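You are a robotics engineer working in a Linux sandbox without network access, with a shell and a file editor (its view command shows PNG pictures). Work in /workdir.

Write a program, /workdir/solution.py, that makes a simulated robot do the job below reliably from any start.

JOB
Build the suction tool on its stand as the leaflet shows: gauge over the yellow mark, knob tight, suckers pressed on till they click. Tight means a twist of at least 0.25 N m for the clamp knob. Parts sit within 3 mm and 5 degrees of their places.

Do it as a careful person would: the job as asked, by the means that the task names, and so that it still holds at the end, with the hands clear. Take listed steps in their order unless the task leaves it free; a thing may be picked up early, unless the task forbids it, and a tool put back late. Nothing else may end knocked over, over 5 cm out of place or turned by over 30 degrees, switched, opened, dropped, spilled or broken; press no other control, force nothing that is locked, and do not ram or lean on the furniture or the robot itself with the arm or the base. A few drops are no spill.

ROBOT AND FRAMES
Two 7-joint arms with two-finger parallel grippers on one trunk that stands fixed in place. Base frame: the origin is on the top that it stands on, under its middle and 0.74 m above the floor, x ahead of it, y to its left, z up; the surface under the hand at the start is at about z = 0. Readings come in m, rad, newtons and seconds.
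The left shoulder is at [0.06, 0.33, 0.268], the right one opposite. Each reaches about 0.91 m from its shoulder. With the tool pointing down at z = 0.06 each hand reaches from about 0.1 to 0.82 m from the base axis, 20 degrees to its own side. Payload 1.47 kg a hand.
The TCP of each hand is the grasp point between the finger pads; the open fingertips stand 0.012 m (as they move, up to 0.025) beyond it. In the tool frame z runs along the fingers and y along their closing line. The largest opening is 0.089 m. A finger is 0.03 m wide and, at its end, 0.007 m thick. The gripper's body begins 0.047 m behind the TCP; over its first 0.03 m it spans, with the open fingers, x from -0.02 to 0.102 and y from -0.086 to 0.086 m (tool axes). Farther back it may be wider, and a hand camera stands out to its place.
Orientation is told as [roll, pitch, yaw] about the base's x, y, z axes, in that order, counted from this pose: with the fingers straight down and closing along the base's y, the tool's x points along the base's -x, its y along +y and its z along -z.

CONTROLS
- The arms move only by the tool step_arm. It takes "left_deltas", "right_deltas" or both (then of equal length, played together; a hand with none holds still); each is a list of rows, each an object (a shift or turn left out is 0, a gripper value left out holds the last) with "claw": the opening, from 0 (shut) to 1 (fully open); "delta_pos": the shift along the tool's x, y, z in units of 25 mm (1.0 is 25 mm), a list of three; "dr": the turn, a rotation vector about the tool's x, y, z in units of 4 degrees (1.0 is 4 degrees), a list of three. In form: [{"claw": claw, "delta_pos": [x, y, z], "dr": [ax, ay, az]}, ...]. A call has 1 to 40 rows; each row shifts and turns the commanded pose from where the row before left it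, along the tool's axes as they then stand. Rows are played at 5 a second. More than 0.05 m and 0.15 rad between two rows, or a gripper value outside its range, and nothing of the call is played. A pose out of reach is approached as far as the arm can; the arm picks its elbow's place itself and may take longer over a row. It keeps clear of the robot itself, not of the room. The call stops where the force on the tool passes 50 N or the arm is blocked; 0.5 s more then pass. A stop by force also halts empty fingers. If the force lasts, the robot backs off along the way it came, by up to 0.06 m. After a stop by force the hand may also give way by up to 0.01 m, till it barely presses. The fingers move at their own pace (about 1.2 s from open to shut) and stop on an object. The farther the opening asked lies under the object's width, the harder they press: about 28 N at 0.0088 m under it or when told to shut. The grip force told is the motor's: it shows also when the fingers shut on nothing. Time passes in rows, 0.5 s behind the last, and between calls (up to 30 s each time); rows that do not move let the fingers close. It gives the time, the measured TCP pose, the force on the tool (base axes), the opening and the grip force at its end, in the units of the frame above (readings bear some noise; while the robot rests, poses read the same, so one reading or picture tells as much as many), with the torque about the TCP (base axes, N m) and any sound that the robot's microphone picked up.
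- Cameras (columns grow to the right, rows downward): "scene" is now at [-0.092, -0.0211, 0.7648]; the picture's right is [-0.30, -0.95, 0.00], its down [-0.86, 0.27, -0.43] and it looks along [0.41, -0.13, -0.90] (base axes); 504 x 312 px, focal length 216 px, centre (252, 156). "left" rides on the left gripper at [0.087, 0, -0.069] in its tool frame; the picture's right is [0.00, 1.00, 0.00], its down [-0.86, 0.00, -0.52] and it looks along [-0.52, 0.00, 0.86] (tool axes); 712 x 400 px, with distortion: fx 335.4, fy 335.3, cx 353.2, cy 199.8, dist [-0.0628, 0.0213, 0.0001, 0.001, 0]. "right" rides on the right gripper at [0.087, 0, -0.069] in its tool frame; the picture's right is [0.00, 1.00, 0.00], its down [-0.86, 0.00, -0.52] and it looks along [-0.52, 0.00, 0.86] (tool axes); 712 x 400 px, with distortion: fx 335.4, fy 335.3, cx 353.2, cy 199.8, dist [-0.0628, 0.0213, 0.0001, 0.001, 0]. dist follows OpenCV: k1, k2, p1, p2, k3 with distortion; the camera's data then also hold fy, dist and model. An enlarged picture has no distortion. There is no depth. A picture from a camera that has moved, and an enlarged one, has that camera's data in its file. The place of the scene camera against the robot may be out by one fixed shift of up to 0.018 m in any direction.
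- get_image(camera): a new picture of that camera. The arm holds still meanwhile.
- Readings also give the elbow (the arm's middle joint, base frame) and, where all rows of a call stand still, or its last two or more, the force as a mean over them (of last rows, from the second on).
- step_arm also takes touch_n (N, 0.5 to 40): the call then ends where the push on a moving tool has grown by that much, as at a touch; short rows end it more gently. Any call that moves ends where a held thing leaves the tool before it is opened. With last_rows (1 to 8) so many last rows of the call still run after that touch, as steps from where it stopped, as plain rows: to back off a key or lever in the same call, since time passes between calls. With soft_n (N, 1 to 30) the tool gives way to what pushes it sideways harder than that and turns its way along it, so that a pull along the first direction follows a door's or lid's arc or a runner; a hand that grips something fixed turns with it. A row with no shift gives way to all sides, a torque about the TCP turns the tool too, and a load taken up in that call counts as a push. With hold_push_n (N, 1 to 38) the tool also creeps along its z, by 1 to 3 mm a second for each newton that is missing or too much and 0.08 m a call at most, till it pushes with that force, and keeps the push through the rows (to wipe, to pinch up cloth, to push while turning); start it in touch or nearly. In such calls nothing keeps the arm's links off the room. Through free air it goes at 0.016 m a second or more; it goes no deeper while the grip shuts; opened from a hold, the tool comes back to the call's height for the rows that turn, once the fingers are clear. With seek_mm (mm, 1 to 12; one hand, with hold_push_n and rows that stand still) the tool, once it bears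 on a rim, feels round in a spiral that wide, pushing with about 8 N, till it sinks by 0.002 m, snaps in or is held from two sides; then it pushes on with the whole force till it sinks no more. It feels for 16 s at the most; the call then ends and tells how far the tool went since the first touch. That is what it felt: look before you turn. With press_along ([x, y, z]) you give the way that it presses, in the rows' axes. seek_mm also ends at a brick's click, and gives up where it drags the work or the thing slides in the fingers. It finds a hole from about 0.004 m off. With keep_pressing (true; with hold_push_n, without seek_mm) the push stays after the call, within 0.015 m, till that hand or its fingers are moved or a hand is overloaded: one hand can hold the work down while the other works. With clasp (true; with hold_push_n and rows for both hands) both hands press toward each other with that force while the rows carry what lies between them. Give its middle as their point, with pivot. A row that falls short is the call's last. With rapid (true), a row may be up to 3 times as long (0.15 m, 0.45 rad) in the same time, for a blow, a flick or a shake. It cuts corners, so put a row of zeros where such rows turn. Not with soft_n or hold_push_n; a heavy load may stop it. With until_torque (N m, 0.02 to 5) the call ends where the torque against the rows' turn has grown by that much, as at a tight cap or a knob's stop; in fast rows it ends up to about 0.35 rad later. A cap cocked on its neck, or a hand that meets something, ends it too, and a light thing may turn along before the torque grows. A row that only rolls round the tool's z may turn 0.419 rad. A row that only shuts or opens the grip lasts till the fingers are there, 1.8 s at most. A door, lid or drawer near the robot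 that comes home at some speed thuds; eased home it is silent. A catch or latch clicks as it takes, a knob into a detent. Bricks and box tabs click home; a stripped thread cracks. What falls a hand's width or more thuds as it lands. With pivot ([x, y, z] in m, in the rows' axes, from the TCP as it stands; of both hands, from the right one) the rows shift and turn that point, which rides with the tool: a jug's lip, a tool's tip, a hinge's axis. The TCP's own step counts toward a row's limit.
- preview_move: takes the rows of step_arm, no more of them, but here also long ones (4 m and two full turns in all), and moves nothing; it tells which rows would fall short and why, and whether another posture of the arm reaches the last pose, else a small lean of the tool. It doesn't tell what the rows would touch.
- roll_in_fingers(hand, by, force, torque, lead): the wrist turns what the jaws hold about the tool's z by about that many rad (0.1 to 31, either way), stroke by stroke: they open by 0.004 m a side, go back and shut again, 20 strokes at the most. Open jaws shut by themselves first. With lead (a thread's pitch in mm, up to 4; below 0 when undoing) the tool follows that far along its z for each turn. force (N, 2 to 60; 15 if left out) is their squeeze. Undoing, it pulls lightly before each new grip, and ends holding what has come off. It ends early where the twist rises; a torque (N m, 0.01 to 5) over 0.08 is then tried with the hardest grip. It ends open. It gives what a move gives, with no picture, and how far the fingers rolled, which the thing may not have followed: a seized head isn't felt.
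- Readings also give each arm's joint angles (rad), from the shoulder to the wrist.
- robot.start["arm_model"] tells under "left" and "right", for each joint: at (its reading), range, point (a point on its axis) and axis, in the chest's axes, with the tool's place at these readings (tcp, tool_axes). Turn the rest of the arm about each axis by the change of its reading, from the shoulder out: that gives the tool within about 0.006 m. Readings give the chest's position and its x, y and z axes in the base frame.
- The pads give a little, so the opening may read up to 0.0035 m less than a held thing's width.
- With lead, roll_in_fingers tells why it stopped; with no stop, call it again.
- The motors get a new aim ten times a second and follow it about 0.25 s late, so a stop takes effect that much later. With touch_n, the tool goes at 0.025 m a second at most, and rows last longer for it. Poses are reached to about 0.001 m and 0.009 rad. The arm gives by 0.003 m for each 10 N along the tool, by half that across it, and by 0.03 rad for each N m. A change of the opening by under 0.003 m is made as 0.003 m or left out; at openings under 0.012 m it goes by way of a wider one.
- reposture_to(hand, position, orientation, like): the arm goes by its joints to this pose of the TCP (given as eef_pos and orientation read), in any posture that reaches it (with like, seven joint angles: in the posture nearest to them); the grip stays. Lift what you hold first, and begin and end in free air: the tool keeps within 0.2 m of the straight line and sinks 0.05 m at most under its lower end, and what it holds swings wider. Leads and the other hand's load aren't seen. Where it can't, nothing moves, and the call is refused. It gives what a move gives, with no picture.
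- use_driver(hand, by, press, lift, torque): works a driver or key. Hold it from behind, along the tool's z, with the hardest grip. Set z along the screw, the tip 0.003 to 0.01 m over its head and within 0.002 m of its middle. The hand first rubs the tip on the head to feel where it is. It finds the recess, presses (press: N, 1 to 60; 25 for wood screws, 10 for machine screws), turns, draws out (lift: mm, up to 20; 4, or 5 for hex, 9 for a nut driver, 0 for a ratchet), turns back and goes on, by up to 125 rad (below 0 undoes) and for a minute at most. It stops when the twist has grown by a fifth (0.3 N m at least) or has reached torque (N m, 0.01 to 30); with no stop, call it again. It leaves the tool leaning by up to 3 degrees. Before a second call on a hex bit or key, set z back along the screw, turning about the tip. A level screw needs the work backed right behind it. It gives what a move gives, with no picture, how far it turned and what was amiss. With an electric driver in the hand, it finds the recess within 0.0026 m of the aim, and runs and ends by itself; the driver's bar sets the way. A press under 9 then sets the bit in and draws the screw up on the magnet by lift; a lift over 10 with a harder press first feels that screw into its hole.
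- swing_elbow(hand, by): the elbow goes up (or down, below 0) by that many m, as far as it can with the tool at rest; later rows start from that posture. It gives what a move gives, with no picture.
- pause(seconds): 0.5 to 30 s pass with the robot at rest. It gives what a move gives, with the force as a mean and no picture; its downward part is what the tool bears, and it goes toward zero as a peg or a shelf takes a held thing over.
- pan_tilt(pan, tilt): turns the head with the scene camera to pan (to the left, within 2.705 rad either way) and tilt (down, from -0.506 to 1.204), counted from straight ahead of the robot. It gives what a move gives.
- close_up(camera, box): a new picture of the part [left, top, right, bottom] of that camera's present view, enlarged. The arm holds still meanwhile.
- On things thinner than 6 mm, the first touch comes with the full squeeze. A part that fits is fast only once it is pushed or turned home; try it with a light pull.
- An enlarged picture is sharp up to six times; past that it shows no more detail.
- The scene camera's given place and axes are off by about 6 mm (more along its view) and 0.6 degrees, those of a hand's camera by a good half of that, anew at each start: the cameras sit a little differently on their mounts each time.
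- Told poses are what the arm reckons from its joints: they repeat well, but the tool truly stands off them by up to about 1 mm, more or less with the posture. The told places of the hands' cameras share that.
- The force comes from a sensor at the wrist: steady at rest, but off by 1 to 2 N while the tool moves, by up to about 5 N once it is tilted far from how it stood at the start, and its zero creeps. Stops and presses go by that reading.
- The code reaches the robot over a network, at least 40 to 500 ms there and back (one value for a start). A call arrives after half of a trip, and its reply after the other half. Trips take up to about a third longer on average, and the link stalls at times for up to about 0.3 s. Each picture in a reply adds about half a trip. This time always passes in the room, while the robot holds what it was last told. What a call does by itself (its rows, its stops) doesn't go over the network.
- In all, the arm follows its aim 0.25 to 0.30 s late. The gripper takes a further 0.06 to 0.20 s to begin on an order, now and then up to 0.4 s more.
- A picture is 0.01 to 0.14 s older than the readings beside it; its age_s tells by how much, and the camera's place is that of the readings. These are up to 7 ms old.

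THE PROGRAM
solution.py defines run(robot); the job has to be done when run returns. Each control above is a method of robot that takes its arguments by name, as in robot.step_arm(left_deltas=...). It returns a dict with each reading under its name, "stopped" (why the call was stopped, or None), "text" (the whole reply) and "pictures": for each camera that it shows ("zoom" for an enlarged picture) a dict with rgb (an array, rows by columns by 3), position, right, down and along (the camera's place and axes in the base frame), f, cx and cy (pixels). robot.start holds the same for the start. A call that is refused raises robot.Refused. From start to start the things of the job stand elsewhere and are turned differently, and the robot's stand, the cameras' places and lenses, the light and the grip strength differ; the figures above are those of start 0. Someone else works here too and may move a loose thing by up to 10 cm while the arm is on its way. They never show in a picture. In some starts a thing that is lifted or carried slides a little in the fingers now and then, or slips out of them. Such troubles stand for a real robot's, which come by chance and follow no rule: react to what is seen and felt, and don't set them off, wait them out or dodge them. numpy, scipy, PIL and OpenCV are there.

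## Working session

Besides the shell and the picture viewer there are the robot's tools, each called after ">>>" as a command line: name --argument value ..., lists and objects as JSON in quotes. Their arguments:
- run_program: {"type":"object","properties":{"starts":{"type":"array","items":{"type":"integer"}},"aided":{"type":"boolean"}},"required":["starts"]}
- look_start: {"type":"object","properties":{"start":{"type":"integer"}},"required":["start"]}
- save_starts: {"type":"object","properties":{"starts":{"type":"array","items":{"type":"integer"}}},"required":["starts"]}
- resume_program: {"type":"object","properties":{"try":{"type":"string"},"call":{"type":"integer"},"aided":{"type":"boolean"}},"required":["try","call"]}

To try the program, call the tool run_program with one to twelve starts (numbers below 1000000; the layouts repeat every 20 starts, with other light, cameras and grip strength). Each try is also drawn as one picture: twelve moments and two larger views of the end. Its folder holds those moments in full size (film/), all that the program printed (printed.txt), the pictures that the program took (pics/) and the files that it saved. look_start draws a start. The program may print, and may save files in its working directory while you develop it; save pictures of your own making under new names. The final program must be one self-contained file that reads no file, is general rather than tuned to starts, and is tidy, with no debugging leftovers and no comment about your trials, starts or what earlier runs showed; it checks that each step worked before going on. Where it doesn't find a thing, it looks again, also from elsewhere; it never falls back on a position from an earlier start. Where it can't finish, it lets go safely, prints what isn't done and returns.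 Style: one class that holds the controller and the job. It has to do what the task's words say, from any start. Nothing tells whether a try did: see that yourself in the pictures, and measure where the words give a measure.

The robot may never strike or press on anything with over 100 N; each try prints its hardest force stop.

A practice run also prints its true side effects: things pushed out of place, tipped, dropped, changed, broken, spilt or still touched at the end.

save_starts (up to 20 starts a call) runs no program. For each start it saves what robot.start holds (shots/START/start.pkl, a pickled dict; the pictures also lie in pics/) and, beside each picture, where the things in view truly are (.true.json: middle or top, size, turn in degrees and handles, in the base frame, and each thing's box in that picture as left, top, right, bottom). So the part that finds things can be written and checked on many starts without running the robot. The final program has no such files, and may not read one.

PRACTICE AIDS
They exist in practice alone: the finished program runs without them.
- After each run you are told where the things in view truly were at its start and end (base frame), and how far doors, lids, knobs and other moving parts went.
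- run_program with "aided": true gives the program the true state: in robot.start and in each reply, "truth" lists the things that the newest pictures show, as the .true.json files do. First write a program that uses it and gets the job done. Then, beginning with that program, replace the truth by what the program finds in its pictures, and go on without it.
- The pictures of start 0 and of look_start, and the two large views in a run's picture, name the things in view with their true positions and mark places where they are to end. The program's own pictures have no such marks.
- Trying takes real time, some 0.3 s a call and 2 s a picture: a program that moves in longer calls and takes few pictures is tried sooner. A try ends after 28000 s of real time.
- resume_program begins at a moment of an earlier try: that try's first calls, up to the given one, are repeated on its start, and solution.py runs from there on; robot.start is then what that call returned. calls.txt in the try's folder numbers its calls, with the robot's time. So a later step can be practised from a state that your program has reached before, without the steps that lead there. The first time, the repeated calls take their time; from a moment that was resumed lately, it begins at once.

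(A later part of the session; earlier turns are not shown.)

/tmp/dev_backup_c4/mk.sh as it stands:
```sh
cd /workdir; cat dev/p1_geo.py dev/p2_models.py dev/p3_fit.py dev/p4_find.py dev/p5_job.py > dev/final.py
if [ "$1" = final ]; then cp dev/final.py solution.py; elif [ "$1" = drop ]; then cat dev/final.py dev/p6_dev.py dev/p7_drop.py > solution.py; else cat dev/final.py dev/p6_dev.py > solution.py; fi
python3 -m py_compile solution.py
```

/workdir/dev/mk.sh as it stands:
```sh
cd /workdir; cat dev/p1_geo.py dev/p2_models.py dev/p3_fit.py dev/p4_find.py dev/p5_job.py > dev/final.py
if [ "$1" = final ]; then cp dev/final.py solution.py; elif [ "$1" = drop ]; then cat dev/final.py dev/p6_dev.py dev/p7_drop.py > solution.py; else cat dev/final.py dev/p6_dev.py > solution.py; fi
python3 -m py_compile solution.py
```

```bash
cd /workdir && sed -n 500,1000p dev/p5_job.py
```

```text
    # ------------------------------------------------------------ choosing a grip

    def seats(self, hand, kind, place):
        """The poses in which a part of this kind may be fitted, the most alike to its present one first."""
        middles = [self.stand_for[hand]]
        if kind == "sucker":
            middles = [dict(self.fitted)["frame"] @ level(x * MM, y * MM, 0, 0) for x, y in NIPPLES]
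            middles = [middle for middle in middles if all(
                other != kind or np.hypot(*(middle - place)[:2, 3]) > 0.01 for other, place in self.fitted)]
        turns = {"block": 1, "frame": 2}.get(kind, 24)
        return sorted((at_height(middle, PARTS[kind]["seat"]) @ level(0, 0, 0, 2 * np.pi * k / turns)
                       for middle in middles for k in range(turns)), key=lambda seat: np.linalg.norm(seat - place))

    def open_space(self, point, enough):
        """How far it is from a spot on the bench to anything that stands by it or hangs over it."""
        column = [(*point[:2], z) for z in (0.005, 0.02, 0.08, 0.11)]
        return clearance(column, [*self.things(), (POSTS, np.eye(4))], enough)

    def free_spots(self, hand, kind, place, tilts=(0,)):
        """Poses on the bare bench, not far from its present one, from which a part is easy to take."""
        spots, visited = [], self.doubted + [at for _, at in self.tried]
        for x, y in itertools.product(np.arange(0, 0.29, 0.035), np.arange(-0.28, 0.29, 0.035)):
            spot = self.stand @ level(x, y, 0, 0)
            gap = self.open_space(spot[:3, 3], radius_of(kind) + 0.08) - radius_of(kind)
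            strain = min(self.strain(fitter, spot @ DOWN, 0) for fitter in self.stand_for)
            if gap > 0.025 and strain < 1 and spot[0, 3] > 0.17 and np.hypot(*(spot - place)[:2, 3]) > 0.04:
                way = np.hypot(x, y) + 3 * distance(spot, place)
                visits = sum(distance(spot, at) < 0.06 for at in visited)
                spots.append((2 * strain + self.strain(hand, spot @ DOWN, 0) + way + 0.1 / gap + visits, spot))
        chosen = []
        for _, spot in sorted(spots, key=lambda spot: spot[0]):
            chosen += [spot] if all(distance(spot, other) > 0.06 for other in chosen) else []
        return [spot @ level(0, 0, 0, yaw) @ tipped(kind, tilt)
                for spot in chosen[:5] for yaw in np.arange(0, 360, 30) * DEG for tilt in tilts]

    def roomy(self, spots, side):
        """Those of the poses that leave a hand room to come leaning in from this side of the part."""
        points = gripper_points(OPEN)

        def serves(hand, spot):
            heading = np.arctan2(*(spot[:3, :3] @ side)[1::-1])
            tool = level(*spot[:2, 3], 0.04, heading) @ pose(turn=(0, 45 * DEG, 0)) @ DOWN
            poses = [backed(tool, APPROACH), tool]
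            if self.strain(hand, poses[0]) > 0.6 or self.room(hand, poses, points) < 0.02:
                return False
            joints = self.posture(hand, poses[0])
            return joints is not None and self.track(hand, poses, joints) is not None

        return [spot for spot in spots if any(serves(hand, spot) for hand in self.stand_for)]

    def lying_spots(self, hand, kind, place):
        """Poses on its side from which a part is easy to right."""
        return self.roomy(self.free_spots(hand, kind, place, PARTS[kind]["halfway"]), (0, 0, 1))

    def turning_spots(self, hand, kind, place):
        """Poses upside down from which a part is easy to lay on its side."""
        return self.roomy(self.free_spots(hand, kind, place, [180]), (-1, 0, 0))

    def repeats(self, hand, tool):
        """The cost of coming again with this hand, and more so in the same turn, to where it has been before."""
        return sum(1 + (np.linalg.norm(turn_between(tool, at)) < 0.4)
                   for tried, at in self.tried if hand == tried and distance(tool, at) < 0.025)

    def grips(self, hand, kind, place, leans):
        """The grips on a part that have room, as cost, tool pose and the part's pose in the tool's frame."""
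        part = PARTS[kind]
        wide, narrow = (gripper_points(part["width"] + spread) for spread in (SPREAD, EASE))
        styles = [(wide, 0.0015), (narrow, 0.0015), (narrow, 0.012)][:2 + (len(leans) > 1)]
        tip = fingertip(part["width"])
        for spin, flip, lean in itertools.product(range(part["alike"]), range(1 + part["alike"] % 2), leans):
            spun = place @ level(0, 0, 0, 2 * np.pi * spin / part["alike"])
            grasp = (spun @ level(0, 0, part["tips"] + 0.008, part["yaw"] + np.pi * flip) @ DOWN
                     @ pose(turn=(0, lean, 0)) @ pose((0, 0, 0.008 - tip)))
            if tilt_of(grasp @ DOWN) > STEEPEST or abs(grasp[2, 1]) > (0.14 if kind == "sucker" else 0.6):
                continue
            for awkward, (points, over) in enumerate(styles):
                for ground, least in [(np.eye(4), over)] + [(spun, 0.0015)] * bool(abs(lean) < STEEPEST):
                    under = least - apply(inverse(ground) @ grasp, [(x, 0, tip) for x in (-0.015, 0.015)])[:, 2].min()
                    grasp = moved(grasp, max(0, under) * ground[:3, 2])
                gap = self.room(hand, [backed(grasp, way) for way in (0, 0.02, 0.05)], points)
                if gap > 0.003 and (inverse(grasp) @ spun @ (0, 0, part["tips"] + 0.008, 1))[2] < tip + 0.005:
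                    leaning = 2 * tilt_of(grasp @ DOWN) + 4 * min(abs(lean), 1) ** 2 * upset(place)
                    blind = sum(self.screened(hand, backed(grasp, way), kind, place) for way in (APPROACH, NEAR))
                    cost = self.strain(hand, grasp) + 0.03 / gap + leaning + self.repeats(hand, grasp)
                    yield cost + 2 * blind + 5 * awkward, grasp, inverse(grasp) @ spun
                    break

    def ends(self, hand, kind, grasp, held, goals):
        """The goals at which the hand has room to let the part go, the handiest first."""
        easing, ends = gripper_points(PARTS[kind]["width"] + EASE), []
        for goal in goals:
            tool = goal @ inverse(held)
            gap = tilt_of(tool @ DOWN) < STEEPEST and self.room(hand, [tool], easing[easing[:, 2] < 0])
            if gap > 0.003:
                swing = abs(self.bearing(hand, grasp)[2] - self.bearing(hand, tool)[2])
                hemmed_in = sum(np.hypot(*(goal - place)[:2, 3]) < 0.09 for _, place in self.loose)
                cost = self.strain(hand, tool) + 0.02 / gap + 0.15 * swing + 3 * distance(grasp, tool)
                ends.append((cost + 1.5 * hemmed_in, goal))
        return [goal for _, goal in sorted(ends, key=lambda end: end[0])]

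    def way_with(self, hand, kind, start, joints, held, goal):
        """A clear way for the held part to just over its goal, or None. It stays low until it is near the stand."""
        hover = (at_height(goal, STUD_TOP + HOVER) if raised(goal) else moved(goal, 0.013 * UP)) @ inverse(held)
        load, under = loaded(kind, held), at_height(hover, start[2, 3])

        def effort(foot):
            return distance(start, foot) + 2 * distance(foot, under)

        feet = [moved(under, (x, y, 0)) for x, y in itertools.product(np.arange(-0.21, 0.22, 0.03), repeat=2)]
        feet = (foot for foot in sorted(feet, key=effort) if raised(goal) and effort(foot) < effort(start) - 0.01
                and self.room(hand, glide(foot, at_height(foot, hover[2, 3])), load) > 0.015)
        lows = (self.route(hand, start, foot, joints, load, start[2, 3] + np.array([0, 0.027]), detours=False)
                for foot in itertools.islice(feet, 6))
        for before, joints in itertools.chain(filter(None, lows), [([start], joints)]):
            heights = max(before[-1][2, 3], hover[2, 3]) + np.array([0.001, 0.015, 0.03, 0.06, 0.12, 0.2])
            way = self.route(hand, before[-1], hover, joints, load, heights)
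            if way:
                return before + way[0], way[1]
        return None

    def plan(self, kind, goals, leans, wanted=None):
        """Choose a part and how to move it: a hand, a grip, the part's pose in it and its goals; or None.

        goals(hand, kind, place) gives the poses that would do. The chosen part leaves the list of loose ones.
        """
        everything, choices = self.loose, []
        parts = [index for index, (other, place) in enumerate(everything)
                 if other == kind and (wanted is None or wanted(place))]
        for hand, index in itertools.product(self.stand_for, parts):
            self.loose, place = everything[:index] + everything[index + 1:], everything[index][1]
            places = goals(hand, kind, place)
            if places:
                urgency = 5 * raised(place) + 2 / (1 + 20 * distance(place, self.stand))
                bias = self.strain(hand, pose(places[0][:3, 3]) @ DOWN, 0) - urgency
                choices += [(cost + bias, hand, self.loose, grasp, held, places)
                            for cost, grasp, held in self.grips(hand, kind, place, leans)]
        for _, hand, self.loose, grasp, held, places in sorted(choices, key=lambda choice: choice[0])[:200]:
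            ends = self.ends(hand, kind, grasp, held, places)
            way = ends and self.posture(hand, grasp) is not None and self.way_to(hand, backed(grasp, APPROACH), True)
            start = lifted(kind, grasp @ held, grasp)
            joints = self.track(hand, [*glide(way[0][-1], grasp), start], way[1]) if way else None
            for number, goal in enumerate(ends[:6] if joints is not None else []):
                onward = self.way_with(hand, kind, start, joints, held, goal)
                if onward and self.in_reach(hand, way[0], [grasp], onward[0]):
                    return hand, grasp, held, ends[number:]
                if onward and not self.in_reach(hand, way[0], [grasp]):
                    break
        self.loose = everything
        return None

    # ------------------------------------------------------------ pushing a part that can't be gripped

    def slides(self, kind, place, tight):
        """The ways in which a part may be pushed, as cost, fingertip's start, direction and length.

        In a tight spot it may be pushed off its middle and higher up, and may brush past things.
        """
        body, things = apply(place, SHAPES[kind]["point"][::6]), [*self.things(), (POSTS, np.eye(4))]
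        middle, foot = (body.min(axis=0) + body.max(axis=0)) / 2, max(0.0, body[:, 2].min())
        core = middle + (body - middle) * (0.4 if tight else 1) + 0.004 * UP
        heights = {foot + (0.014 if tight else 0.004), max(foot, PLATE) + 0.004}
        for heading, aside in itertools.product(np.arange(0, 360, 15) * DEG, (-0.01, 0, 0.01) if tight else (0,)):
            way = np.array([np.cos(heading), np.sin(heading), 0])
            gaps = [clearance(core + 0.01 * k * way, things) for k in range(9)]
            behind = middle * (1, 1, 0) + (((body - middle) @ way).min() - 0.011) * way + aside * np.cross(UP, way)
            topples = kind == "block" and abs(place[2, 1]) > 0.7 and abs(way @ place[:3, 2]) > 0.96
            for k in (2, 4) if tight else (4, 6, 8):
                if min(gaps[:k + 1]) > min(gaps[0], 0.002) - 0.002:
                    space = max(0.005, self.open_space(middle + 0.01 * k * way, 0.09))
                    for height in [foot + 0.04] if topples else heights:
                        cost = 0.2 / space + 30 * height + 100 * abs(aside) - 10 * topples - 0.1 * k
                        yield cost, behind + height * UP, way, 0.01 * k

    def strokes(self, hand, slides):
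        """Strokes of the shut fingertips along these ways, as cost and the tool's first and last pose."""
        tips = [(x, 0, fingertip(0.0)) for x in (-0.015, 0.015)]
        for (cost, start, way, length), side, lean in itertools.product(
                slides, np.arange(0, 360, 30) * DEG, np.array([0, 20, 35, 50, 60]) * DEG):
            first = level(0, 0, 0, np.arctan2(way[1], way[0]) + side) @ DOWN @ pose(turn=(0, lean, 0))
            ends = apply(first, tips)
            first = moved(first, start - (*ends.mean(axis=0)[:2], ends[:, 2].min()) - 0.008 * abs(np.cos(side)) * way)
            last = moved(first, length * way)
            yield cost + self.strain(hand, last) + lean + 2 * abs(np.sin(side)) + self.repeats(hand, first), first, last

    def plan_push(self, kind, tight):
        """Choose a hand and a stroke that bring a part into the open or topple it flat; or None."""
        everything, choices, points = self.loose, [], gripper_points(0.0)
        for hand, (index, (other, place)) in itertools.product(self.stand_for, enumerate(everything)):
            self.loose = everything[:index] + everything[index + 1:]
            strokes = self.strokes(hand, self.slides(kind, place, tight)) if other == kind else []
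            choices += [(cost, hand, self.loose, place, first, last) for cost, first, last in strokes]
        for _, hand, self.loose, place, first, last in sorted(choices, key=lambda choice: choice[0]):
            if self.room(hand, [first], points, 0.002) < 0.0015:
                continue
            coming, going = (glide(backed(end, APPROACH), end, 0.01) for end in (first, last))
            if (self.room(hand, coming + glide(first, last, 0.01) + going, points, 0.002) > (0.0015 if tight else 0.003)
                    and clearance(np.vstack([apply(at, points) for at in coming]), [(SHAPES[kind], place)]) > 0.002):
                way = self.posture(hand, first) is not None and self.way_to(hand, backed(first, APPROACH), True)
                if (way and self.track(hand, coming + glide(first, last), way[1]) is not None
                        and self.in_reach(hand, way[0], [first], [last])):
                    return hand, first, last
        self.loose = everything
        return None

    def push(self, hand, first, last):
        self.tried.append((hand, first))
        self.travel(hand, backed(first, APPROACH))
        self.grip(hand, 0.0)
        if not self.feel(hand, first, 6, 0.004):
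            self.feel(hand, last, 7, 0.004)
        self.move(hand, backed(self.tool(hand), APPROACH), 0.01)
        self.grip(hand, OPEN)

    # ------------------------------------------------------------ picking a part up

    def sight(self, hand, kind, place, reach):
        """Measure a loose part that lies within reach mm of where it is expected, unless it is screened from here."""
        if self.screened(hand, self.tool(hand), kind, place):
            return place
        model, middle = SHAPES[kind], apply(place, MIDDLE)
        view = self.look(hand, middle, np.linalg.norm(np.ptp(model["corners"], axis=0)[:2]) / 2 + reach * MM)
        even = abs(place[2, 2]) > np.cos(DEG) and abs(lowest(kind, place)) < MM
        turns = [0] if even and kind == "sucker" else np.arange(-0.5, 0.51, 0.25) * reach * DEG * (1 + upset(place))
        guesses = [pose(middle, turn * UP) @ pose(-middle) @ place for turn in turns]
        others, spin = [*self.things(), self.own_fingers(hand)], 8 * (len(turns) > 1)
        found, share = place, 0
        if even:
            found, share = best_fit(view, model, guesses, reach, others, spread=(5, 5, 1, 0.3, 0.3, spin))
        if share < 0.6:
            tilted, better = best_fit(view, model, guesses, reach, others, spread=(5, 5, 4, 6, 6, spin))
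            if better > share + 0.1:
                found, share, even = tilted, better, False
        if share < 0.45:
            self.doubted.append(place)
            raise RuntimeError(f"the {kind} is not where it was seen")
        if kind == "block" and not upset(found) and not raised(found) and self.tool(hand)[2, 3] > APPROACH:
            handled = len(self.tried) > 1
            if countersinks(view, found) > (0.11 if handled else 0.2):
                self.last_block = found @ OVERTURNED
                raise RuntimeError("the block lies upside down")
        if even:
            return moved(place, (found - place)[:3, 3] * (1, 1, 0), turn_between(place, found) * UP)
        return found

    def close_in(self, hand, kind, place, held, short):
        """Move to this far short of the grip on a part, if its pose as now measured leaves room for that grip."""
        grasp, points = place @ inverse(held), gripper_points(self.opening(hand))
        way = glide(self.tool(hand), backed(grasp, short), 0.015, 0.08)
        if self.room(hand, way + glide(way[-1], grasp, 0.015), points) < 0.001:
            self.loose.append((kind, place))
            raise RuntimeError(f"the {kind} lies too close to something for this grip")
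        self.follow(hand, way, points)

    def pick(self, hand, kind, grasp, held):
        """Grip the part, following it by sight all the way down; gives its pose in the tool's frame."""
        self.tried.append((hand, grasp))
        self.travel(hand, backed(grasp, APPROACH))
        wide = PARTS[kind]["width"] + SPREAD
        roomy = self.room(hand, [backed(grasp, way) for way in (0, 0.02, 0.05)], gripper_points(wide)) > 0.003
        self.grip(hand, wide if roomy else PARTS[kind]["width"] + EASE)
        place = self.sight(hand, kind, grasp @ held, 20)
        for _ in range(4):
            self.close_in(hand, kind, place, held, NEAR)
            place, before = self.sight(hand, kind, place, 12), place
            if distance(place, before) < 2 * MM:
                break
        grasp = place @ inverse(held)
        self.close_in(hand, kind, place, held, 0.033)
        self.settle(hand, backed(grasp, 0.033))
        if self.feel(hand, grasp, 6, 0.004):
            raise RuntimeError(f"the fingers met something on their way down to the {kind}")
        place = self.sight(hand, kind, place, 6)
        if distance(place @ inverse(held), self.tool(hand)) > 4 * MM:
            raise RuntimeError(f"the {kind} moved away from the fingers")
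        self.grip(hand, PARTS[kind]["asked"])
        self.check_hold(hand)
        self.last_block = None
        return moved(held, ((inverse(self.tool(hand)) @ place - held)[:3, 3]) * (1, 0, 1))

    def lift(self, hand, kind, held):
        """Lift the gripped part; tells whether it came. One that is fast on the stand is left there."""
        grasp = self.tool(hand)
        goal = lifted(kind, grasp @ held, grasp)
        if not raised(grasp @ held):
            clear = moved(grasp, 0.008 * UP)
            self.follow(hand, glide(grasp, clear, 0.004) + glide(clear, goal, 0.008))
        elif self.feel(hand, goal, 8):
            self.move(hand, grasp, 0.002)
            return False
        return True

    def carry(self, hand, kind, held, goals):
        """Carry the part to just over the first of the goals that it has a clear way to; gives that goal."""
        for goal in goals[:16]:
            way = self.way_with(hand, kind, self.tool(hand), self.joints(hand), held, goal)
            if way:
                self.follow(hand, way[0], loaded(kind, held))
                return goal
        raise RuntimeError(f"there is no clear way for the {kind}")

    def set_down(self, hand, kind, held, spots):
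        spot = self.carry(hand, kind, held, spots)
        self.feel(hand, moved(spot, -0.004 * UP) @ inverse(held), 3)
        self.grip(hand, PARTS[kind]["width"] + SPREAD)
        self.move(hand, backed(self.tool(hand), APPROACH), 0.01)
        self.loose.append((kind, spot))
        self.last_block = spot if kind == "block" else None

    # ------------------------------------------------------------ fitting it

    def in_hand(self, hand, kind, held):
        """Measure how the part sits in the fingers; gives that and the part as it now looks."""
        self.check_hold(hand)
        tool, others = self.tool(hand), [self.own_fingers(hand)]
        model = sucker(min(1.0, self.opening(hand) / 0.0295)) if kind == "sucker" else SHAPES[kind]
        place = tool @ held
        if kind == "sucker":
            place = tool @ moved(DOWN, held[:3, 3], np.cross(-UP, held[:3, 2]))
        view = self.look(hand, apply(place, (0, 0, 0.012)), {"sucker": 0.03, "frame": 0.1}.get(kind, 0.04))
        guesses = [moved(place, -drop * MM * UP, tool[:3, 1] * pitch * DEG + UP * yaw * DEG)
                   for drop in (0, 4, 8) for pitch in (0, -8, 8) for yaw in ((0, -17, 17) if kind == "knob" else (0,))]
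        spread = (4, 1, 4, 1, 6, {"knob": 15, "sucker": 0}.get(kind, 1.5))
        results = [fit(view, model, guess, spread, others, 1.5, tool[:3, :3])
                   for guess in (place, search(view, model, guesses, 6, others))]
        place, share = max(results, key=lambda result: result[1])
        if share < 0.3:
            raise RuntimeError(f"the {kind} doesn't sit properly in the fingers")
        return inverse(tool) @ place, (model, place)

    def line_up(self, hand, kind, held, seat):
        """Measure the held part and what it goes on from the same spot; gives its hold and its seat."""
        held, part = self.in_hand(hand, kind, held)
        model, base = STAND, self.stand_for[hand]
        if kind == "sucker":
            model, base = SHAPES["frame"], dict(self.fitted)["frame"]
        others = [thing for thing in self.things() if thing[0] is not model] + [part, self.own_fingers(hand)]
        view = self.look(hand, seat[:3, 3] - 0.02 * UP, 0.06 if kind == "sucker" else 0.1)
        found, share = fit(view, model, base, (0.7, 0.7, 0.7, 0.1, 0.1, 0.3), others, 1.0)
        point = apply(found @ inverse(base), seat[:3, 3]) if share > 0.4 else seat[:3, 3]
        return held, level(*point, yaw_of(part[1] if kind in ("knob", "sucker") else seat))

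    def insert(self, hand, kind, held, seat):
        """Lower the part over the stud or nipple until it bears; gives its hold and its seat."""
        slack = {"knob": 0.0105, "sucker": 0.004}.get(kind, 0.002)
        for _ in range(4):
            self.move(hand, at_height(seat, STUD_TOP + HOVER) @ inverse(held), 0.005)
            held, aim = self.line_up(hand, kind, held, seat)
            self.settle(hand, at_height(aim, STUD_TOP + 0.003) @ inverse(held))
            goal = moved(aim, -0.003 * UP) @ inverse(held)
            for feeling_round in (False, True, True):
                if feeling_round:
                    self.step(hand, [{}] * 5, hold_push_n=9, seek_mm=3, press_along=(-self.tool(hand)[2, :3]).tolist())
                self.feel(hand, moved(goal, (self.tool(hand) - goal)[:3, 3] * (1, 1, 0) * feeling_round), 5)
                if (self.tool(hand) @ held - aim)[2, 3] < slack:
                    return held, aim
            self.move(hand, at_height(self.tool(hand) @ held, STUD_TOP + HOVER) @ inverse(held), 0.005)
        raise RuntimeError(f"the {kind} would not go on")

    def release(self, hand, kind):
        self.grip(hand, PARTS[kind]["width"] + EASE)
        self.move(hand, at_height(self.tool(hand), CLEAR), 0.01)

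    def tighten(self, hand, seat):
        """Run the knob down the stud until the twist is reached."""
        self.grip(hand, 0.050)
        self.settle(hand, level(*seat[:2, 3], self.tool(hand)[2, 3], yaw_of(self.tool(hand) @ DOWN)) @ DOWN)
        for _ in range(6):
            stopped = self.call("roll_in_fingers", hand=hand, by=31, force=15, torque=TIGHT, lead=PITCH)["stopped"]
            if stopped and "torque asked" in stopped:
                return
        raise RuntimeError("the knob did not come tight")

    def clicked(self):
        """Whether the last thing heard of the sucker was its snapping on, and not its popping off."""
        sounds = re.findall("snap|click|pop", " ".join(self.sounds))
        return bool(sounds) and sounds[-1] != "pop"

    def press_home(self, hand, seat):
        """Press on the sucker's cup with the shut fingertips, harder each time; tells whether it clicked."""
        top = level(*seat[:2, 3], seat[2, 3] + 0.029 + fingertip(0.0), yaw_of(self.tool(hand) @ DOWN)) @ DOWN
        for force in (24, 33, 40, 40):
            if self.clicked():
                break
            self.grip(hand, 0.0)
            self.settle(hand, moved(top, 0.005 * UP))
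            self.play(hand, glide(self.tool(hand), moved(top, -0.03 * UP), 0.001), touch_n=force)
            self.move(hand, at_height(top, CLEAR), 0.005)
        return self.clicked()

    def inspect(self, hand, kind, seat):
        """Measure the part that was let go on its seat, from other sides if need be; gives its pose."""
        self.grip(hand, OPEN)
        point, radius = apply(seat, MIDDLE), {"frame": 0.09, "block": 0.05}.get(kind, 0.035)
        turns = {"knob": range(0, 51, 5), "block": (0, 180)}.get(kind, [0])
        guesses = [moved(seat, rise * MM * UP, turn * DEG * UP) for turn in turns for rise in (0, 4, 8)]
        for view in itertools.chain([self.look(hand, point, radius)], self.circle(hand, point, radius)):
            place, share = best_fit(view, SHAPES[kind], guesses, 2, [*self.things(), self.own_fingers(hand)],
                                    spread=(1, 1, 3, 1, 1, 0 if kind == "sucker" else 4))
            askew = tilt_of(place) if kind in ("knob", "sucker") else np.linalg.norm(turn_between(place, seat))
            if share > 0.4 and distance(place, seat) < 2.5 * MM and askew < 4 * DEG:
                return level(*place[:2, 3], seat[2, 3], yaw_of(place))
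        raise RuntimeError(f"the {kind} is not on its seat")

    # ------------------------------------------------------------ the job, step by step

    def next_move(self, kind):
        """Plan to right a part that has fallen over; else to fit one; else to move one to where there is room."""
        return (self.plan(kind, self.free_spots, LEANS, upset) or self.plan(kind, self.seats, [0])
                or self.plan(kind, self.lying_spots, LEANS, upset) or self.plan(kind, self.free_spots, LEANS)
                or self.plan(kind, self.turning_spots, LEANS, upset))

    def make_room(self, kind):
        """With no grip to be had: push a part if a second look bore its pose out, else have that look."""
        places = [place for other, place in self.loose if other == kind]
        confirmed = any(distance(place, at) < 0.04 for place in places for at in self.doubted)
        stroke = confirmed and (self.plan_push(kind, tight=False) or self.plan_push(kind, tight=True))
        self.doubted += places
        self.loose = [part for part in self.loose if part[0] != kind]
        if not stroke:
            raise RuntimeError(f"no hand can get at the {kind} as it seems to lie")
        self.push(*stroke)

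    def work_on(self, kind):
        """Make one move towards fitting a part of this kind; tells whether one is on now."""
        self.search_for(kind)
        self.park_both()
        plan = self.next_move(kind)
        if plan is None:
            self.make_room(kind)
            return False
        hand, grasp, held, goals = plan
        held = self.pick(hand, kind, grasp, held)
        self.sounds.clear()
        fast = not self.lift(hand, kind, held)
        if fast:
            place = self.tool(hand) @ held
            seat = self.seats(hand, kind, place)[0]
            if kind in ("block", "frame") or np.hypot(*(seat - place)[:2, 3]) > 0.005:
                raise RuntimeError(f"the {kind} is caught on the stand")
        elif not raised(goals[0]):
            self.set_down(hand, kind, held, goals)
            return False
        else:
            try:
                held, seat = self.insert(hand, kind, held, self.carry(hand, kind, held, goals))
            except RuntimeError:
                if self.holds(hand):
                    spots = self.free_spots(hand, kind, self.tool(hand) @ held)
                    self.set_down(hand, kind, held, self.ends(hand, kind, self.tool(hand), held, spots))
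                raise
        if kind == "knob":
            self.tighten(hand, seat)
        self.release(hand, kind)
        if kind == "sucker" and not self.press_home(hand, seat) and not fast:
            raise RuntimeError("a sucker did not click")
        self.fitted.append((kind, self.inspect(hand, kind, seat)))
        return True

    def fit_part(self, kind):
        self.tried, self.doubted = [], []
        self.park_both()
        for _ in range(ATTEMPTS):
            try:
                if self.work_on(kind):
                    return
            except RuntimeError as setback:
                print(f"Setback: {setback}.")
                self.let_go()
        raise RuntimeError(f"the {kind} could not be fitted")

    def let_go(self):
        """Lower what a hand still holds onto whatever is under it, open, and draw back far enough to see it."""
        for hand in set(HANDS) - self.parked:
            if self.holds(hand):
                self.step(hand, [{"delta_pos": (-0.2 * self.tool(hand)[2, :3]).tolist()}] * 40, touch_n=3)
            self.grip(hand, self.opening(hand) + 0.015)
            back = backed(self.tool(hand), 0.05)
            self.play(hand, glide(self.tool(hand), back, 0.01) + glide(back, at_height(back, max(back[2, 3], CLEAR))))
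            self.grip(hand, OPEN)

    def build(self):
        try:
            self.find_workplace()
            for kind in STEPS:
                self.fit_part(kind)
            print("The suction tool is built.")
        except (RuntimeError, LookupError) as failure:
            print(f"Giving up: {failure}. Not fitted: {', '.join(STEPS[len(self.fitted):])}.")
        try:
            self.let_go()
            self.park_both()
        except RuntimeError as failure:
            print(f"The arms are not parked: {failure}.")


def run(robot):
    Builder(robot).build()
```

```bash
cd /workdir && cat dev/p7_drop.py && cat dev/p6_dev.py && sh dev/mk.sh drop && df -h /workdir | tail -1 && ls
```

```text
# ======== dev: let each part fall once on its way over the stand
_carry=Dev.carry
def _dropping(self,hand,kind,held,goals):
    goal=goals[0]
    st=self.__dict__.setdefault('_dropped',set())
    rng=self.__dict__.setdefault('_rng',np.random.default_rng(int(abs(self.stand[0,3])*1e7)))
    n=len(self.fitted)
    if raised(goal) and n not in st and n in _DROP_AT:
        st.add(n)
        way=self.way_with(hand,kind,self.tool(hand),self.joints(hand),held,goal)
        far=rng.uniform(0.02,0.10)
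        k=next(i for i,p in enumerate(way[0]) if np.hypot(*(p@held-self.stand)[:2,3])<far or i==len(way[0])-1)
        self.follow(hand,way[0][:k+1]); _log('DROP',kind,_show(inverse(self.stand)@self.tool(hand)@held))
        self.grip(hand,self.opening(hand)+.02); self.step(hand,[{}]*5)
        t=self.call('close_up',camera='scene',box=[88,56,416,254]).get('truth') or []
        for t_ in t:
            if kind in t_['name'] and all(np.hypot(*(np.array(t_['centre'])-p[:3,3])[:2])>.008 for k_,p in self.fitted+self.loose if k_==kind):
                _log('DROPPED at',np.round(apply(inverse(self.stand),t_['centre'])*1000).tolist(),t_['centre'],'tilt',t_['tilt'])
        raise RuntimeError('dev drop')
    return _carry(self,hand,kind,held,goals)
Dev.carry=_dropping
_DROP_AT=(0,1,2,6)

# ======== dev wrapper
import time as _time, pickle as _pk, traceback as _tb
_LOG=open('log.txt','w'); _REC=[]
def _log(*a): print(*a,file=_LOG,flush=True)
def _show(T): return '['+' '.join(f'{x:.1f}' for x in np.r_[T[:3,3]*1000,Rotation.from_matrix(T[:3,:3]).as_euler('xyz',degrees=True)])+']'
def _fmt(x):
    if isinstance(x,np.ndarray) and x.shape==(4,4): return _show(x)
    if isinstance(x,np.ndarray): return str(np.round(x,3).tolist()) if x.size<9 else '..'
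    if isinstance(x,(tuple,list)): return '('+','.join(_fmt(y) for y in x[:(1 if isinstance(x,list) else 8)])+')'
    if isinstance(x,dict): return '{}'
    if isinstance(x,float): return f'{x:.4g}'
    return str(x)
_NAMES={id(v):k for k,v in {**SHAPES,'stand':STAND,'leaflet':LEAFLET}.items()}
_fit=fit; _cur={}
def fit(view,model,guess,spread,others=(),*a,**k):
    r=_fit(view,model,guess,spread,others,*a,**k)
    if _cur.get('cam')!='scene' and _cur.get('in')!='note_parts':
        _log(f"      fit {_NAMES.get(id(model),'squashed')} pic{_cur.get('n')} {_show(r[0])} d={np.round((r[0]-guess)[:3,3]*1000,1).tolist()} share {r[1]:.2f}")
        _REC.append(dict(n=_cur.get('n'),where=_cur.get('in'),name=_NAMES.get(id(model),'squashed'),guess=guess,place=r[0],share=r[1],camera=view['camera'],spread=spread,
            others=[(_NAMES.get(id(m)),p) for m,p in others],width=_cur['b'].opening(_cur['cam']),tool=_cur['b'].tool(_cur['cam']),truth=_cur.get('truth')))
    return r
class Dev(Builder):
    n=0
    def call(self,control,**k):
        _cur['b']=self; self.n+=1
        try: r=super().call(control,**k)
        except RuntimeError as e: _log('   REFUSED',e); raise
        if control=='close_up':
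            _cur.update(cam=k['camera'],n=self.n,truth=r.get('truth')); self.truth=r.get('truth')
            if k['camera']=='scene': self.truths.update({(t_['name'],*t_['centre']):t_ for t_ in self.truth or []})
            return r
        if control=='pan_tilt': self.truths={}
        if control=='preview_move':
            _log(f"   #{self.n} preview",r['text'].split('\n')[0][:200]); return r
        h=k.get('hand') or next((x for x in HANDS if x+'_deltas' in k),None)
        if h:
            ex=[l[:160] for l in r['text'].split('\n') if not l.startswith(('left','right','chest','head','time','stopped','truth'))]
            op={a:b for a,b in k.items() if not a.endswith('deltas') and a not in('position','orientation','like','hand')}
            _log(f"   #{self.n} {control[:4]} {h[0]} t={r.get('time')} n={len(k.get(h+'_deltas',[]))} {op or ''} {_show(self.tool(h)@DOWN)} F={r[h+'_force']} T={r[h+'_wrist_torque']} w={r[h+'_width']}/{r[h+'_grasp_force']} q3,7={r[h+'_joint angles'][2]},{r[h+'_joint angles'][6]}",(r['stopped'] or '')[:90],*ex)
        return r
def _wrap(name):
    f=getattr(Builder,name)
    def g(self,*a,**k):
        old=_cur.get('in'); _cur['in']=name; t=_time.process_time()
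        if name in ('work_on','pick','insert','tighten','press_home','calibrate','let_go','set_down','push','lift','carry'): _log('>>',name,_fmt(a[:2]))
        try: r=f(self,*a,**k)
        except RuntimeError as e: _log('!!',name,e); raise
        finally: _cur['in']=old
        extra=''
        if name in('in_hand','sight','inspect') and getattr(self,'truth',None):
            pl=r[1][1] if name=='in_hand' else r
            c=apply(pl,{'block':(-.003,0,.012),'frame':(0,0,.012),'knob':(0,0,.0105),'sucker':(0,0,.0145)}[a[1]])
            ts=[t_ for t_ in self.truth if a[1] in t_['name']]
            if ts:
                t_=min(ts,key=lambda t_:np.linalg.norm(c-t_['centre'])); extra=f"ERR {np.round((c-t_['centre'])*1000,1).tolist()} tilt {np.degrees(tilt_of(pl)):.1f} true tilt {t_['tilt']}"
        if name=='note_parts': extra=f'pic{self.n} {a[1]} '+' '.join(f"{k_[:2]}({p[0,3]*1000:.0f},{p[1,3]*1000:.0f},{np.degrees(tilt_of(p)):.0f})" for k_,p in self.loose)+''.join(f" ODD {t_['name'][-6:]}{t_['centre']} tilt {t_['tilt']}" for t_ in (getattr(self,'truths',None) or {}).values() if 'leaf' not in t_['name'] and t_['tilt']>4)
        if name=='calibrate': extra=_fmt((self.corrections[a[0]],self.stand_for.get(a[0])))
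        _log('<<',name,_fmt(r) if r is not None else '',extra,f'cpu {_time.process_time()-t:.1f}')
        return r
    setattr(Dev,name,g)
for _n in ('work_on','carry','lift','push','plan_push','pick','insert','tighten','press_home','calibrate','let_go','next_move','in_hand','sight','inspect','line_up','note_parts','set_down')+tuple(globals().get('_EXTRA',())):
    if hasattr(Builder,_n): _wrap(_n)
def run(robot):
    try: Dev(robot).build()
    except Exception: _log(_tb.format_exc()); raise
    finally: _pk.dump(_REC,open('rec.pkl','wb')); _LOG.close()
/dev/vda        252G  3.0G   79G   4% /
__pycache__
backup
dev
pics
runs
shots
solution.py
start0
```

>>> run_program --starts '[14,54]' --aided true

```text
start 14: the program ran to its end; ended at 1442 s after 557 calls; force stops 0; side effects: none; picture: runs/034_start14/film.png
truly, at the start (base frame, m): ejector block middle [0.208, -0.189, 0.012], turned 16.0 degrees; suction frame middle [0.251, 0.047, 0.012], turned -29.0 degrees; clamp knob middle [0.469, -0.247, 0.011], turned 70.0 degrees; bellows sucker middle [0.566, -0.216, 0.015], turned 40.0 degrees; bellows sucker middle [0.253, -0.11, 0.015], turned -143.0 degrees; bellows sucker middle [0.356, -0.298, 0.015], turned 176.0 degrees; bellows sucker middle [0.383, -0.395, 0.015], turned 174.0 degrees; leaflet middle [0.546, 0.052, 0.133], turned -45.0 degrees
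truly, at the end (base frame, m): ejector block middle [0.385, -0.11, 0.062], turned -45.0 degrees; suction frame middle [0.357, -0.014, 0.012], turned 30.0 degrees; clamp knob middle [0.469, -0.247, 0.011], turned 70.0 degrees; bellows sucker middle [0.566, -0.216, 0.015], turned 40.0 degrees; bellows sucker middle [0.256, -0.109, 0.015], turned -145.0 degrees; bellows sucker middle [0.356, -0.298, 0.015], turned 176.0 degrees; bellows sucker middle [0.383, -0.395, 0.015], turned 174.0 degrees
Setback: the block is not where it was seen.
Setback: the fingers met something on their way down to the block.
Setback: the fingers met something on their way down to the block.
Setback: the fingers met something on their way down to the block.
Setback: dev drop.
Setback: the block lies upside down.
Setback: dev drop.
Setback: the part is not between the fingers.
Setback: the part is not between the fingers.
Setback: the part is not between the fingers.
Setback: the part is not between the fingers.
Setback: the part is not between the fingers.
Setback: the part is not between the fingers.
Setback: the part is not between the fingers.
Setback: the part is not between the fingers.
Setback: the part is not between the fingers.
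Setback: the part is not between the fingers.
Setback: the part is not between the fingers.
Setback: the part is not between the fingers.
Setback: the part is not between the fingers.
Setback: the part is not between the fingers.
Setback: the part is not between the fingers.
Giving up: the frame could not be fitted. Not fitted: frame, knob, sucker, sucker, sucker, sucker.

start 54: the program ran to its end; ended at 1889 s after 829 calls; force stops 0; side effects: none; picture: runs/034_start54/film.png
truly, at the start (base frame, m): ejector block middle [0.208, -0.189, 0.012], turned 16.0 degrees; suction frame middle [0.251, 0.047, 0.012], turned -29.0 degrees; clamp knob middle [0.469, -0.247, 0.011], turned 70.0 degrees; bellows sucker middle [0.566, -0.216, 0.015], turned 40.0 degrees; bellows sucker middle [0.253, -0.11, 0.015], turned -143.0 degrees; bellows sucker middle [0.356, -0.298, 0.015], turned 176.0 degrees; bellows sucker middle [0.383, -0.395, 0.015], turned 174.0 degrees; leaflet middle [0.546, 0.052, 0.133], turned -45.0 degrees
truly, at the end (base frame, m): ejector block middle [0.385, -0.11, 0.062], turned -45.0 degrees; suction frame middle [0.382, -0.113, 0.086], turned -45.0 degrees; clamp knob middle [0.382, -0.113, 0.095], turned -57.0 degrees; bellows sucker middle [0.4, -0.179, 0.103], turned 163.0 degrees; bellows sucker middle [0.317, -0.095, 0.103], turned -126.0 degrees; bellows sucker middle [0.448, -0.131, 0.103], turned 170.0 degrees; bellows sucker middle [0.365, -0.047, 0.103], turned -126.0 degrees
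Setback: dev drop.
Setback: no hand can get at the block as it seems to lie.
Setback: dev drop.
Setback: no hand can get at the frame as it seems to lie.
Setback: dev drop.
Setback: the part is not between the fingers.
Setback: the part is not between the fingers.
Setback: the sucker lies too close to something for this grip.
Setback: the part is not between the fingers.
Setback: the part is not between the fingers.
The suction tool is built.
```

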